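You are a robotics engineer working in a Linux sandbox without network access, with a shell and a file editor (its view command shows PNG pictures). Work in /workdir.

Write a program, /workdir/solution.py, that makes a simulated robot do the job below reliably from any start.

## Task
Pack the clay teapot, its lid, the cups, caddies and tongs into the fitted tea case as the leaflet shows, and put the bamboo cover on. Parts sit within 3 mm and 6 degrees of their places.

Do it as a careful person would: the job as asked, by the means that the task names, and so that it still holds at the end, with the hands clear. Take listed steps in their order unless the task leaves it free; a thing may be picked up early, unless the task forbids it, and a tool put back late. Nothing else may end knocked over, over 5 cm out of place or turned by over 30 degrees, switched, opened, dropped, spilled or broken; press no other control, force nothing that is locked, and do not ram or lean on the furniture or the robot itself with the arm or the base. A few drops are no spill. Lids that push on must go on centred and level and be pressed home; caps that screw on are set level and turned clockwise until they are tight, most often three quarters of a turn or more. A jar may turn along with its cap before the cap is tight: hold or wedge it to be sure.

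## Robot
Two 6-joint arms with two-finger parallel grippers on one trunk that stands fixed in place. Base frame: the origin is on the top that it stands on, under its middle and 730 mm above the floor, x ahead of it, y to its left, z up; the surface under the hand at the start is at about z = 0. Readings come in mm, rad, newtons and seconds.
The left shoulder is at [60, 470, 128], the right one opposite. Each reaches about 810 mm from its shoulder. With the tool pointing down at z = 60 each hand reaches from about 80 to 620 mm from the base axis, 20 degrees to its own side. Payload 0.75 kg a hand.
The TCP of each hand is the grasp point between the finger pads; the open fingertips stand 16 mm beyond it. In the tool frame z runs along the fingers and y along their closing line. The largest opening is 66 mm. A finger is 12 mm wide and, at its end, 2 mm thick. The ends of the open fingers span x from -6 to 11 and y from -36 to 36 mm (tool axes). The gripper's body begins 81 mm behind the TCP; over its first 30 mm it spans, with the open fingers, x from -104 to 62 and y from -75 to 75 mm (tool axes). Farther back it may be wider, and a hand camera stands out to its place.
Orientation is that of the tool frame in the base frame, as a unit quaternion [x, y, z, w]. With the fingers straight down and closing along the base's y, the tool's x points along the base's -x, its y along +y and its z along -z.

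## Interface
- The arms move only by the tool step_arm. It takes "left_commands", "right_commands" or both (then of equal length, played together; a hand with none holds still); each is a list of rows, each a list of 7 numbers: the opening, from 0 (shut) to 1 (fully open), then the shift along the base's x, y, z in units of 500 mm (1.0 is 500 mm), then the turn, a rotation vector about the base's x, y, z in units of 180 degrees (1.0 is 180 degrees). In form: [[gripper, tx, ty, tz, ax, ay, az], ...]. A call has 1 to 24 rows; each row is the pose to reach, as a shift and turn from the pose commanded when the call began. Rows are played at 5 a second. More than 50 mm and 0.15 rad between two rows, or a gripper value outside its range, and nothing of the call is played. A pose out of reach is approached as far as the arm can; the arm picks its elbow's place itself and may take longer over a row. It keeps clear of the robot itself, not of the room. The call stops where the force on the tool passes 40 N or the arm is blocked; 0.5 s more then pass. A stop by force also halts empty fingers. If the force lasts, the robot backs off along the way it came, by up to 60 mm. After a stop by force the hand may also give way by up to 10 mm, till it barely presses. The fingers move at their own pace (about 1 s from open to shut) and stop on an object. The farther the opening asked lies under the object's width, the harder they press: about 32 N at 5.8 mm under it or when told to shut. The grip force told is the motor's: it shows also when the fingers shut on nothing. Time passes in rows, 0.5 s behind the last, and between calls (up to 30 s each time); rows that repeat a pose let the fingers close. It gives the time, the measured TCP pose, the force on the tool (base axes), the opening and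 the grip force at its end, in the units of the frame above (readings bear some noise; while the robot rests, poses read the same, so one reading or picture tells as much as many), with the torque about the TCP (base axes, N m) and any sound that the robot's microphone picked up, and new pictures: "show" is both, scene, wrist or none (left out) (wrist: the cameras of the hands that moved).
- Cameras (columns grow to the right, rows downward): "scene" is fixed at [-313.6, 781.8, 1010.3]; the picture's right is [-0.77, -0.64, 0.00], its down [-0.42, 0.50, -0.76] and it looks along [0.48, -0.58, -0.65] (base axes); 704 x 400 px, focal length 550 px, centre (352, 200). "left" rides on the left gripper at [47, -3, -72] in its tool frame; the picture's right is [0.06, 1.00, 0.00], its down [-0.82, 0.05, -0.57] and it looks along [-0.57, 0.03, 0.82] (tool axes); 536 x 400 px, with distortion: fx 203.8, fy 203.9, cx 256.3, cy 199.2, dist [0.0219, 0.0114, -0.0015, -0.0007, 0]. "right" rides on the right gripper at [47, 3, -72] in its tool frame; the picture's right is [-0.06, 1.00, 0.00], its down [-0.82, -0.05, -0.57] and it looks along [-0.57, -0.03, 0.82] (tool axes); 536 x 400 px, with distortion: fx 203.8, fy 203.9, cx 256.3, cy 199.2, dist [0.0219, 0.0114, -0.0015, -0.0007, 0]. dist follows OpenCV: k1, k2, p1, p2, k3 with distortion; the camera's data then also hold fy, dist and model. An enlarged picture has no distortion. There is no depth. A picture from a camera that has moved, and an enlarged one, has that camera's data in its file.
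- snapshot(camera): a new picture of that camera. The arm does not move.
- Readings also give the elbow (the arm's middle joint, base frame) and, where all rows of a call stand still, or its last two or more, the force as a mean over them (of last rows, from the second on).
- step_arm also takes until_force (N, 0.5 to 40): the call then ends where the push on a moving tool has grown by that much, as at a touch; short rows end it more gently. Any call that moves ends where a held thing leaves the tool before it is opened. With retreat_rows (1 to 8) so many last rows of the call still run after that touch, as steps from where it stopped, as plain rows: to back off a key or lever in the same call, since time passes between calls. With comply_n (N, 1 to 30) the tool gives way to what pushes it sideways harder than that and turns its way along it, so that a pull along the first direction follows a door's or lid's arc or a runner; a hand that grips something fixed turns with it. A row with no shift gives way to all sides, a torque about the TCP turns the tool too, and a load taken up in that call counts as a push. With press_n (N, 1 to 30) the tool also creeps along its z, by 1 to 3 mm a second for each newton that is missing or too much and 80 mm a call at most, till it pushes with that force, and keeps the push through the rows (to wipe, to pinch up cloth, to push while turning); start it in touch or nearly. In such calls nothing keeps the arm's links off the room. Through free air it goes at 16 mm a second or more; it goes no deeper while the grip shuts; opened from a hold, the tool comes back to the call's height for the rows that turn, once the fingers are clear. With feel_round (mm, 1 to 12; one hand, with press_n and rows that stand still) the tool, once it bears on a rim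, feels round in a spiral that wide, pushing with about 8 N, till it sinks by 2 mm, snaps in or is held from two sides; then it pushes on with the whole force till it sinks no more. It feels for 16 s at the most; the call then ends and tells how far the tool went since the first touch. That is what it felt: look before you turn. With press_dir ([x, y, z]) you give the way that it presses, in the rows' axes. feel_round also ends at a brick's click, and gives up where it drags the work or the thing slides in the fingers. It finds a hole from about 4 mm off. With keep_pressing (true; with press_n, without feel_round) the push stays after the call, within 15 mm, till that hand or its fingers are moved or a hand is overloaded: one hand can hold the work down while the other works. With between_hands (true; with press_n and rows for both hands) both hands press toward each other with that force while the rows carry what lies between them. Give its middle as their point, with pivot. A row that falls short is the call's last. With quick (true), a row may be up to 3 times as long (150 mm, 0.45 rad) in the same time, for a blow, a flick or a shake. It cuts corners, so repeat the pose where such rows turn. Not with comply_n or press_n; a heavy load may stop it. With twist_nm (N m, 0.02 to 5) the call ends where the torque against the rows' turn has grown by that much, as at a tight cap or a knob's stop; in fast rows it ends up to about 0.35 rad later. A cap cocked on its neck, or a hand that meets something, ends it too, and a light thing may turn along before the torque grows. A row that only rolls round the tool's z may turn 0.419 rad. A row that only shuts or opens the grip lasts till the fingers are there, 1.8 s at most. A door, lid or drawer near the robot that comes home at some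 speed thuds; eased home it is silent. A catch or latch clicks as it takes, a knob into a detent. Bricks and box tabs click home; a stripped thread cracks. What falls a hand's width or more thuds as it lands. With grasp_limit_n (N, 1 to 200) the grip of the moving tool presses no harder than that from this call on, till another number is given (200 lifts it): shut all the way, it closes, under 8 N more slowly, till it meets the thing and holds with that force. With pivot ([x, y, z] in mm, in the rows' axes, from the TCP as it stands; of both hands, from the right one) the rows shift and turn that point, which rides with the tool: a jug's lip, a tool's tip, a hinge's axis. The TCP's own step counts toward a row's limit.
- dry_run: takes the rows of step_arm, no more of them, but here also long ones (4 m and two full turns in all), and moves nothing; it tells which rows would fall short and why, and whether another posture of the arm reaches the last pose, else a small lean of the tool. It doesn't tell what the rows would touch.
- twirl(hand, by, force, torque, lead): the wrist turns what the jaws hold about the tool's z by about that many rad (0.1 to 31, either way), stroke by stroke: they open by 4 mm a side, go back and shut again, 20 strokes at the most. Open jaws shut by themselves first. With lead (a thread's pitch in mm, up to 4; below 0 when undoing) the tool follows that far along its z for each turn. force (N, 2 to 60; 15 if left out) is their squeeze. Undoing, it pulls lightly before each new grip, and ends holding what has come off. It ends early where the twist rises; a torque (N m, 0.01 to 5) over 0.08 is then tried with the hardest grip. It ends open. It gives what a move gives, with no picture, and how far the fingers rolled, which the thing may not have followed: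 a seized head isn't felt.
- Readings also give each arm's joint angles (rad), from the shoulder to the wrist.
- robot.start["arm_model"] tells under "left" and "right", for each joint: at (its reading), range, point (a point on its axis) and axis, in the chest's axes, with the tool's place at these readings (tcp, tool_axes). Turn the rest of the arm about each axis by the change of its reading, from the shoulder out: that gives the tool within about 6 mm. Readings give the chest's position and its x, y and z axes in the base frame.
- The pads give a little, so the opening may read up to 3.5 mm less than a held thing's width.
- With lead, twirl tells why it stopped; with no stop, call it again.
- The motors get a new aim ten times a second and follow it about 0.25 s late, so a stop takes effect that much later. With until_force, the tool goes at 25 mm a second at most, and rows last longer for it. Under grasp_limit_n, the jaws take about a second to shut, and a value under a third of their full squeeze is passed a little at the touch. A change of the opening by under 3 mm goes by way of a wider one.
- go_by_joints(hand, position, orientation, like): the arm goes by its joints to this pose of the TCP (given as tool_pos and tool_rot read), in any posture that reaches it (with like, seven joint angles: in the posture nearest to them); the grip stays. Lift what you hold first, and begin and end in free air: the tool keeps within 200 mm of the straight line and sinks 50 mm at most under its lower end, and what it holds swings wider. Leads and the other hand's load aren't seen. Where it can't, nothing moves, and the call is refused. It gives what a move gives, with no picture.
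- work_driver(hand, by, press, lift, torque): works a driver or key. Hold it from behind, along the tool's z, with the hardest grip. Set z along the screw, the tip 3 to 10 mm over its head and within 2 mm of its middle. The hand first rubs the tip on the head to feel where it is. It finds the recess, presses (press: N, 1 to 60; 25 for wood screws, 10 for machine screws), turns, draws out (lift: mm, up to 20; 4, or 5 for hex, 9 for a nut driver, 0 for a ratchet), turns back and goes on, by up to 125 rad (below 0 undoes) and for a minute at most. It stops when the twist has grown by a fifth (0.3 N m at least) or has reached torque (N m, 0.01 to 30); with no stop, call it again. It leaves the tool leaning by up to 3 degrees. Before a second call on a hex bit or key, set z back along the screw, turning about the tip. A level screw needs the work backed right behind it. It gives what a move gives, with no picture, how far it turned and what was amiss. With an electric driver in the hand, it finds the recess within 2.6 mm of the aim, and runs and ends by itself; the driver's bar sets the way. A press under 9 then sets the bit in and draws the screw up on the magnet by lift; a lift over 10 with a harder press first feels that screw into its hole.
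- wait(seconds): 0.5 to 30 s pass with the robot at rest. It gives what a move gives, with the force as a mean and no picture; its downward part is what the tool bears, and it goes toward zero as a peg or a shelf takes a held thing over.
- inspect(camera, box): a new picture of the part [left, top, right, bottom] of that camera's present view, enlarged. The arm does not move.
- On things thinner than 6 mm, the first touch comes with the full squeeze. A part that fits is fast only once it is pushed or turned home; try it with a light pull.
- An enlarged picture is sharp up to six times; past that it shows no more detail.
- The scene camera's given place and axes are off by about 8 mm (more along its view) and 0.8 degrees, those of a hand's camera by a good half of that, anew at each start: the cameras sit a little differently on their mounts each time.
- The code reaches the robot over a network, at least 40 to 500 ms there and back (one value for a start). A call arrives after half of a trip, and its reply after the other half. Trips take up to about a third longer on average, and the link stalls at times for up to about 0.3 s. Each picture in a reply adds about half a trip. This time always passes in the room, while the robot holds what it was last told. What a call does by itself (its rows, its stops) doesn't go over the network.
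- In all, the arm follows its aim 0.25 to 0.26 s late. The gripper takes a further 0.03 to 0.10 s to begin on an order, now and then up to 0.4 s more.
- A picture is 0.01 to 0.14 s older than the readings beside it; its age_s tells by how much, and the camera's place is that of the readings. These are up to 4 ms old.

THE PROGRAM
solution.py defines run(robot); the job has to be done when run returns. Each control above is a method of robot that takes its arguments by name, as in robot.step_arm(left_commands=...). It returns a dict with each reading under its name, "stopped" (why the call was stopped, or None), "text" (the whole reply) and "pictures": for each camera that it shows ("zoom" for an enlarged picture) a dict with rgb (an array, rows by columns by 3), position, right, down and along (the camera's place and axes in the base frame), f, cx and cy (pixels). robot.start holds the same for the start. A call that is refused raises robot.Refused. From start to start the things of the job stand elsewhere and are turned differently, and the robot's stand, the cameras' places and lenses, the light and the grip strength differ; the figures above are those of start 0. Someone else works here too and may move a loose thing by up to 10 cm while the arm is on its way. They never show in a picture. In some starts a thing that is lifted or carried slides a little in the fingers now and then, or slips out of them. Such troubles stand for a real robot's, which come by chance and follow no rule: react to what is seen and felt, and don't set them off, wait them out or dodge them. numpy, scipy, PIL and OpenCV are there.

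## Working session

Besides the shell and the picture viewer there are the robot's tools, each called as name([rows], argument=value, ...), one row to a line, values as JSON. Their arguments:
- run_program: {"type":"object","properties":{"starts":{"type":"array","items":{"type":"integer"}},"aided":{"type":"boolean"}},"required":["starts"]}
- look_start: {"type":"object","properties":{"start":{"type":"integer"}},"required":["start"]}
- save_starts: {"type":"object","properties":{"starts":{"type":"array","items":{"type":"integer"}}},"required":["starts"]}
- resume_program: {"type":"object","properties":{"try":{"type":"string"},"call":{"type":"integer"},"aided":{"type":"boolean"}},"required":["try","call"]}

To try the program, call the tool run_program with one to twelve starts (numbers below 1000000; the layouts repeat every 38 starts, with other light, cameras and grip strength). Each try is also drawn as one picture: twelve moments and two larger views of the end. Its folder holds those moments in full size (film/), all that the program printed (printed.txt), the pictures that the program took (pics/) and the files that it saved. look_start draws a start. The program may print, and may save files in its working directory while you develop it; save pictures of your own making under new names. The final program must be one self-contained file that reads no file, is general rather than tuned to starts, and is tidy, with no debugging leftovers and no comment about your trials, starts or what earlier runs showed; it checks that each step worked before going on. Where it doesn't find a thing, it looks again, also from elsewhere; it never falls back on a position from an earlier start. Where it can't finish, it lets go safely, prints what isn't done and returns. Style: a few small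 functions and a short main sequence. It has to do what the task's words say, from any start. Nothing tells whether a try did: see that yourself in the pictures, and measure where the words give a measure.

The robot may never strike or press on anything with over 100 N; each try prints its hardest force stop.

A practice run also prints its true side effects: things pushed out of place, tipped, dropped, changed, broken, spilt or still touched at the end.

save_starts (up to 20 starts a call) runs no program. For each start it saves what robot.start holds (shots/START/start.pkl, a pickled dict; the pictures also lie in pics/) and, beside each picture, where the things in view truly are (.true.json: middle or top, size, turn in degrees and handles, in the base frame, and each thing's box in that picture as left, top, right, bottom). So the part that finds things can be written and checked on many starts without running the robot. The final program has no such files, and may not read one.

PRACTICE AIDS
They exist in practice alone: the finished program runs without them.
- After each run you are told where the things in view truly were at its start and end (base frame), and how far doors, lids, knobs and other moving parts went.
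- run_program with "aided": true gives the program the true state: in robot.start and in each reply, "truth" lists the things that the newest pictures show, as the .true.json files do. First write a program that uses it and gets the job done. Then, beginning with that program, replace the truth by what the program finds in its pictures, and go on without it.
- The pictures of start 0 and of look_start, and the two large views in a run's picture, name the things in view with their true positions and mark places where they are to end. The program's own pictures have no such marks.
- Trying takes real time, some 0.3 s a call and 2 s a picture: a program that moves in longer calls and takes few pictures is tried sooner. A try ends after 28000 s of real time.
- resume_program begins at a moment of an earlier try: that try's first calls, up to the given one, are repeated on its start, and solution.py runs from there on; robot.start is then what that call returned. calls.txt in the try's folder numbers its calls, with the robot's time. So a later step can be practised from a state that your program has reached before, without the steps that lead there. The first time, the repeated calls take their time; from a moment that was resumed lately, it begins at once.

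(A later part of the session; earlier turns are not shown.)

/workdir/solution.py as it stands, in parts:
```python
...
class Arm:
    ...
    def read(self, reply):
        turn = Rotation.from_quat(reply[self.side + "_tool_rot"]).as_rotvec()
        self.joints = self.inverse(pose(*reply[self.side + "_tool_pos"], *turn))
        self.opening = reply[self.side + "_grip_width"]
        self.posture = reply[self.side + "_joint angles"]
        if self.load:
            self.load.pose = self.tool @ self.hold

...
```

resume_program(try="054_start215", call=403)

```text
start 215: the program ran to its end; ended at 565 s after 0 calls; force stops 0; side effects: none; picture: runs/058_start215/film.png
truly, at the start (base frame, mm): fitted tea case middle [285.0, -29.0, 12.0], turned -84.0 degrees; bamboo tongs middle [413.0, 16.0, 9.0], turned -113.0 degrees; clay teapot middle [214.0, 208.0, 30.0], turned 55.0 degrees; clay lid middle [310.0, 150.0, 13.0], turned -90.0 degrees; celadon cup middle [119.0, -263.0, 19.0], turned -82.0 degrees; celadon cup middle [167.0, -344.0, 19.0], turned 9.0 degrees; celadon cup middle [296.0, -290.0, 19.0], turned -178.0 degrees; celadon cup middle [74.0, -91.0, 19.0], turned -120.0 degrees; square caddy middle [97.0, -5.0, 31.0], turned -128.0 degrees; six-sided caddy middle [319.0, -403.0, 31.0], turned 167.0 degrees; bamboo cover middle [431.0, 259.0, 56.0], turned 179.0 degrees; leaflet middle [586.0, -169.0, 133.0], turned -91.0 degrees
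truly, at the end (base frame, mm): fitted tea case middle [285.0, -29.0, 12.0], turned -84.0 degrees; bamboo tongs middle [247.0, -7.0, 25.0], turned -84.0 degrees; clay teapot middle [296.0, 33.0, 40.0], turned -82.0 degrees; clay lid middle [296.0, 31.0, 76.0], turned 135.0 degrees; celadon cup middle [305.0, -53.0, 53.0], turned -87.0 degrees; celadon cup middle [305.0, -54.0, 65.0], turned 21.0 degrees; celadon cup middle [305.0, -52.0, 41.0], turned -180.0 degrees; celadon cup middle [305.0, -53.0, 29.0], turned -106.0 degrees; square caddy middle [323.0, -120.0, 41.0], turned -175.0 degrees; six-sided caddy middle [268.0, -126.0, 41.0], turned 157.0 degrees; bamboo cover middle [431.0, 259.0, 56.0], turned 179.0 degrees; leaflet middle [586.0, -169.0, 133.0], turned -91.0 degrees
```

```bash
cd /workdir; cp old/solution_final3.py solution.py; md5sum solution.py
```

```text
604a75582fb3af6f955451849e0ea3b1  solution.py
```

```bash
cd /workdir; md5sum solution.py old/solution_final3.py; python -c "import ast,sys; ast.parse(open('solution.py').read()); print('ok')"; wc -l solution.py; grep -nE "open\(|truth|imwrite|\.save\(|pickle" solution.py | head
```

```text
604a75582fb3af6f955451849e0ea3b1  solution.py
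604a75582fb3af6f955451849e0ea3b1  old/solution_final3.py
ok
1189 solution.py
```

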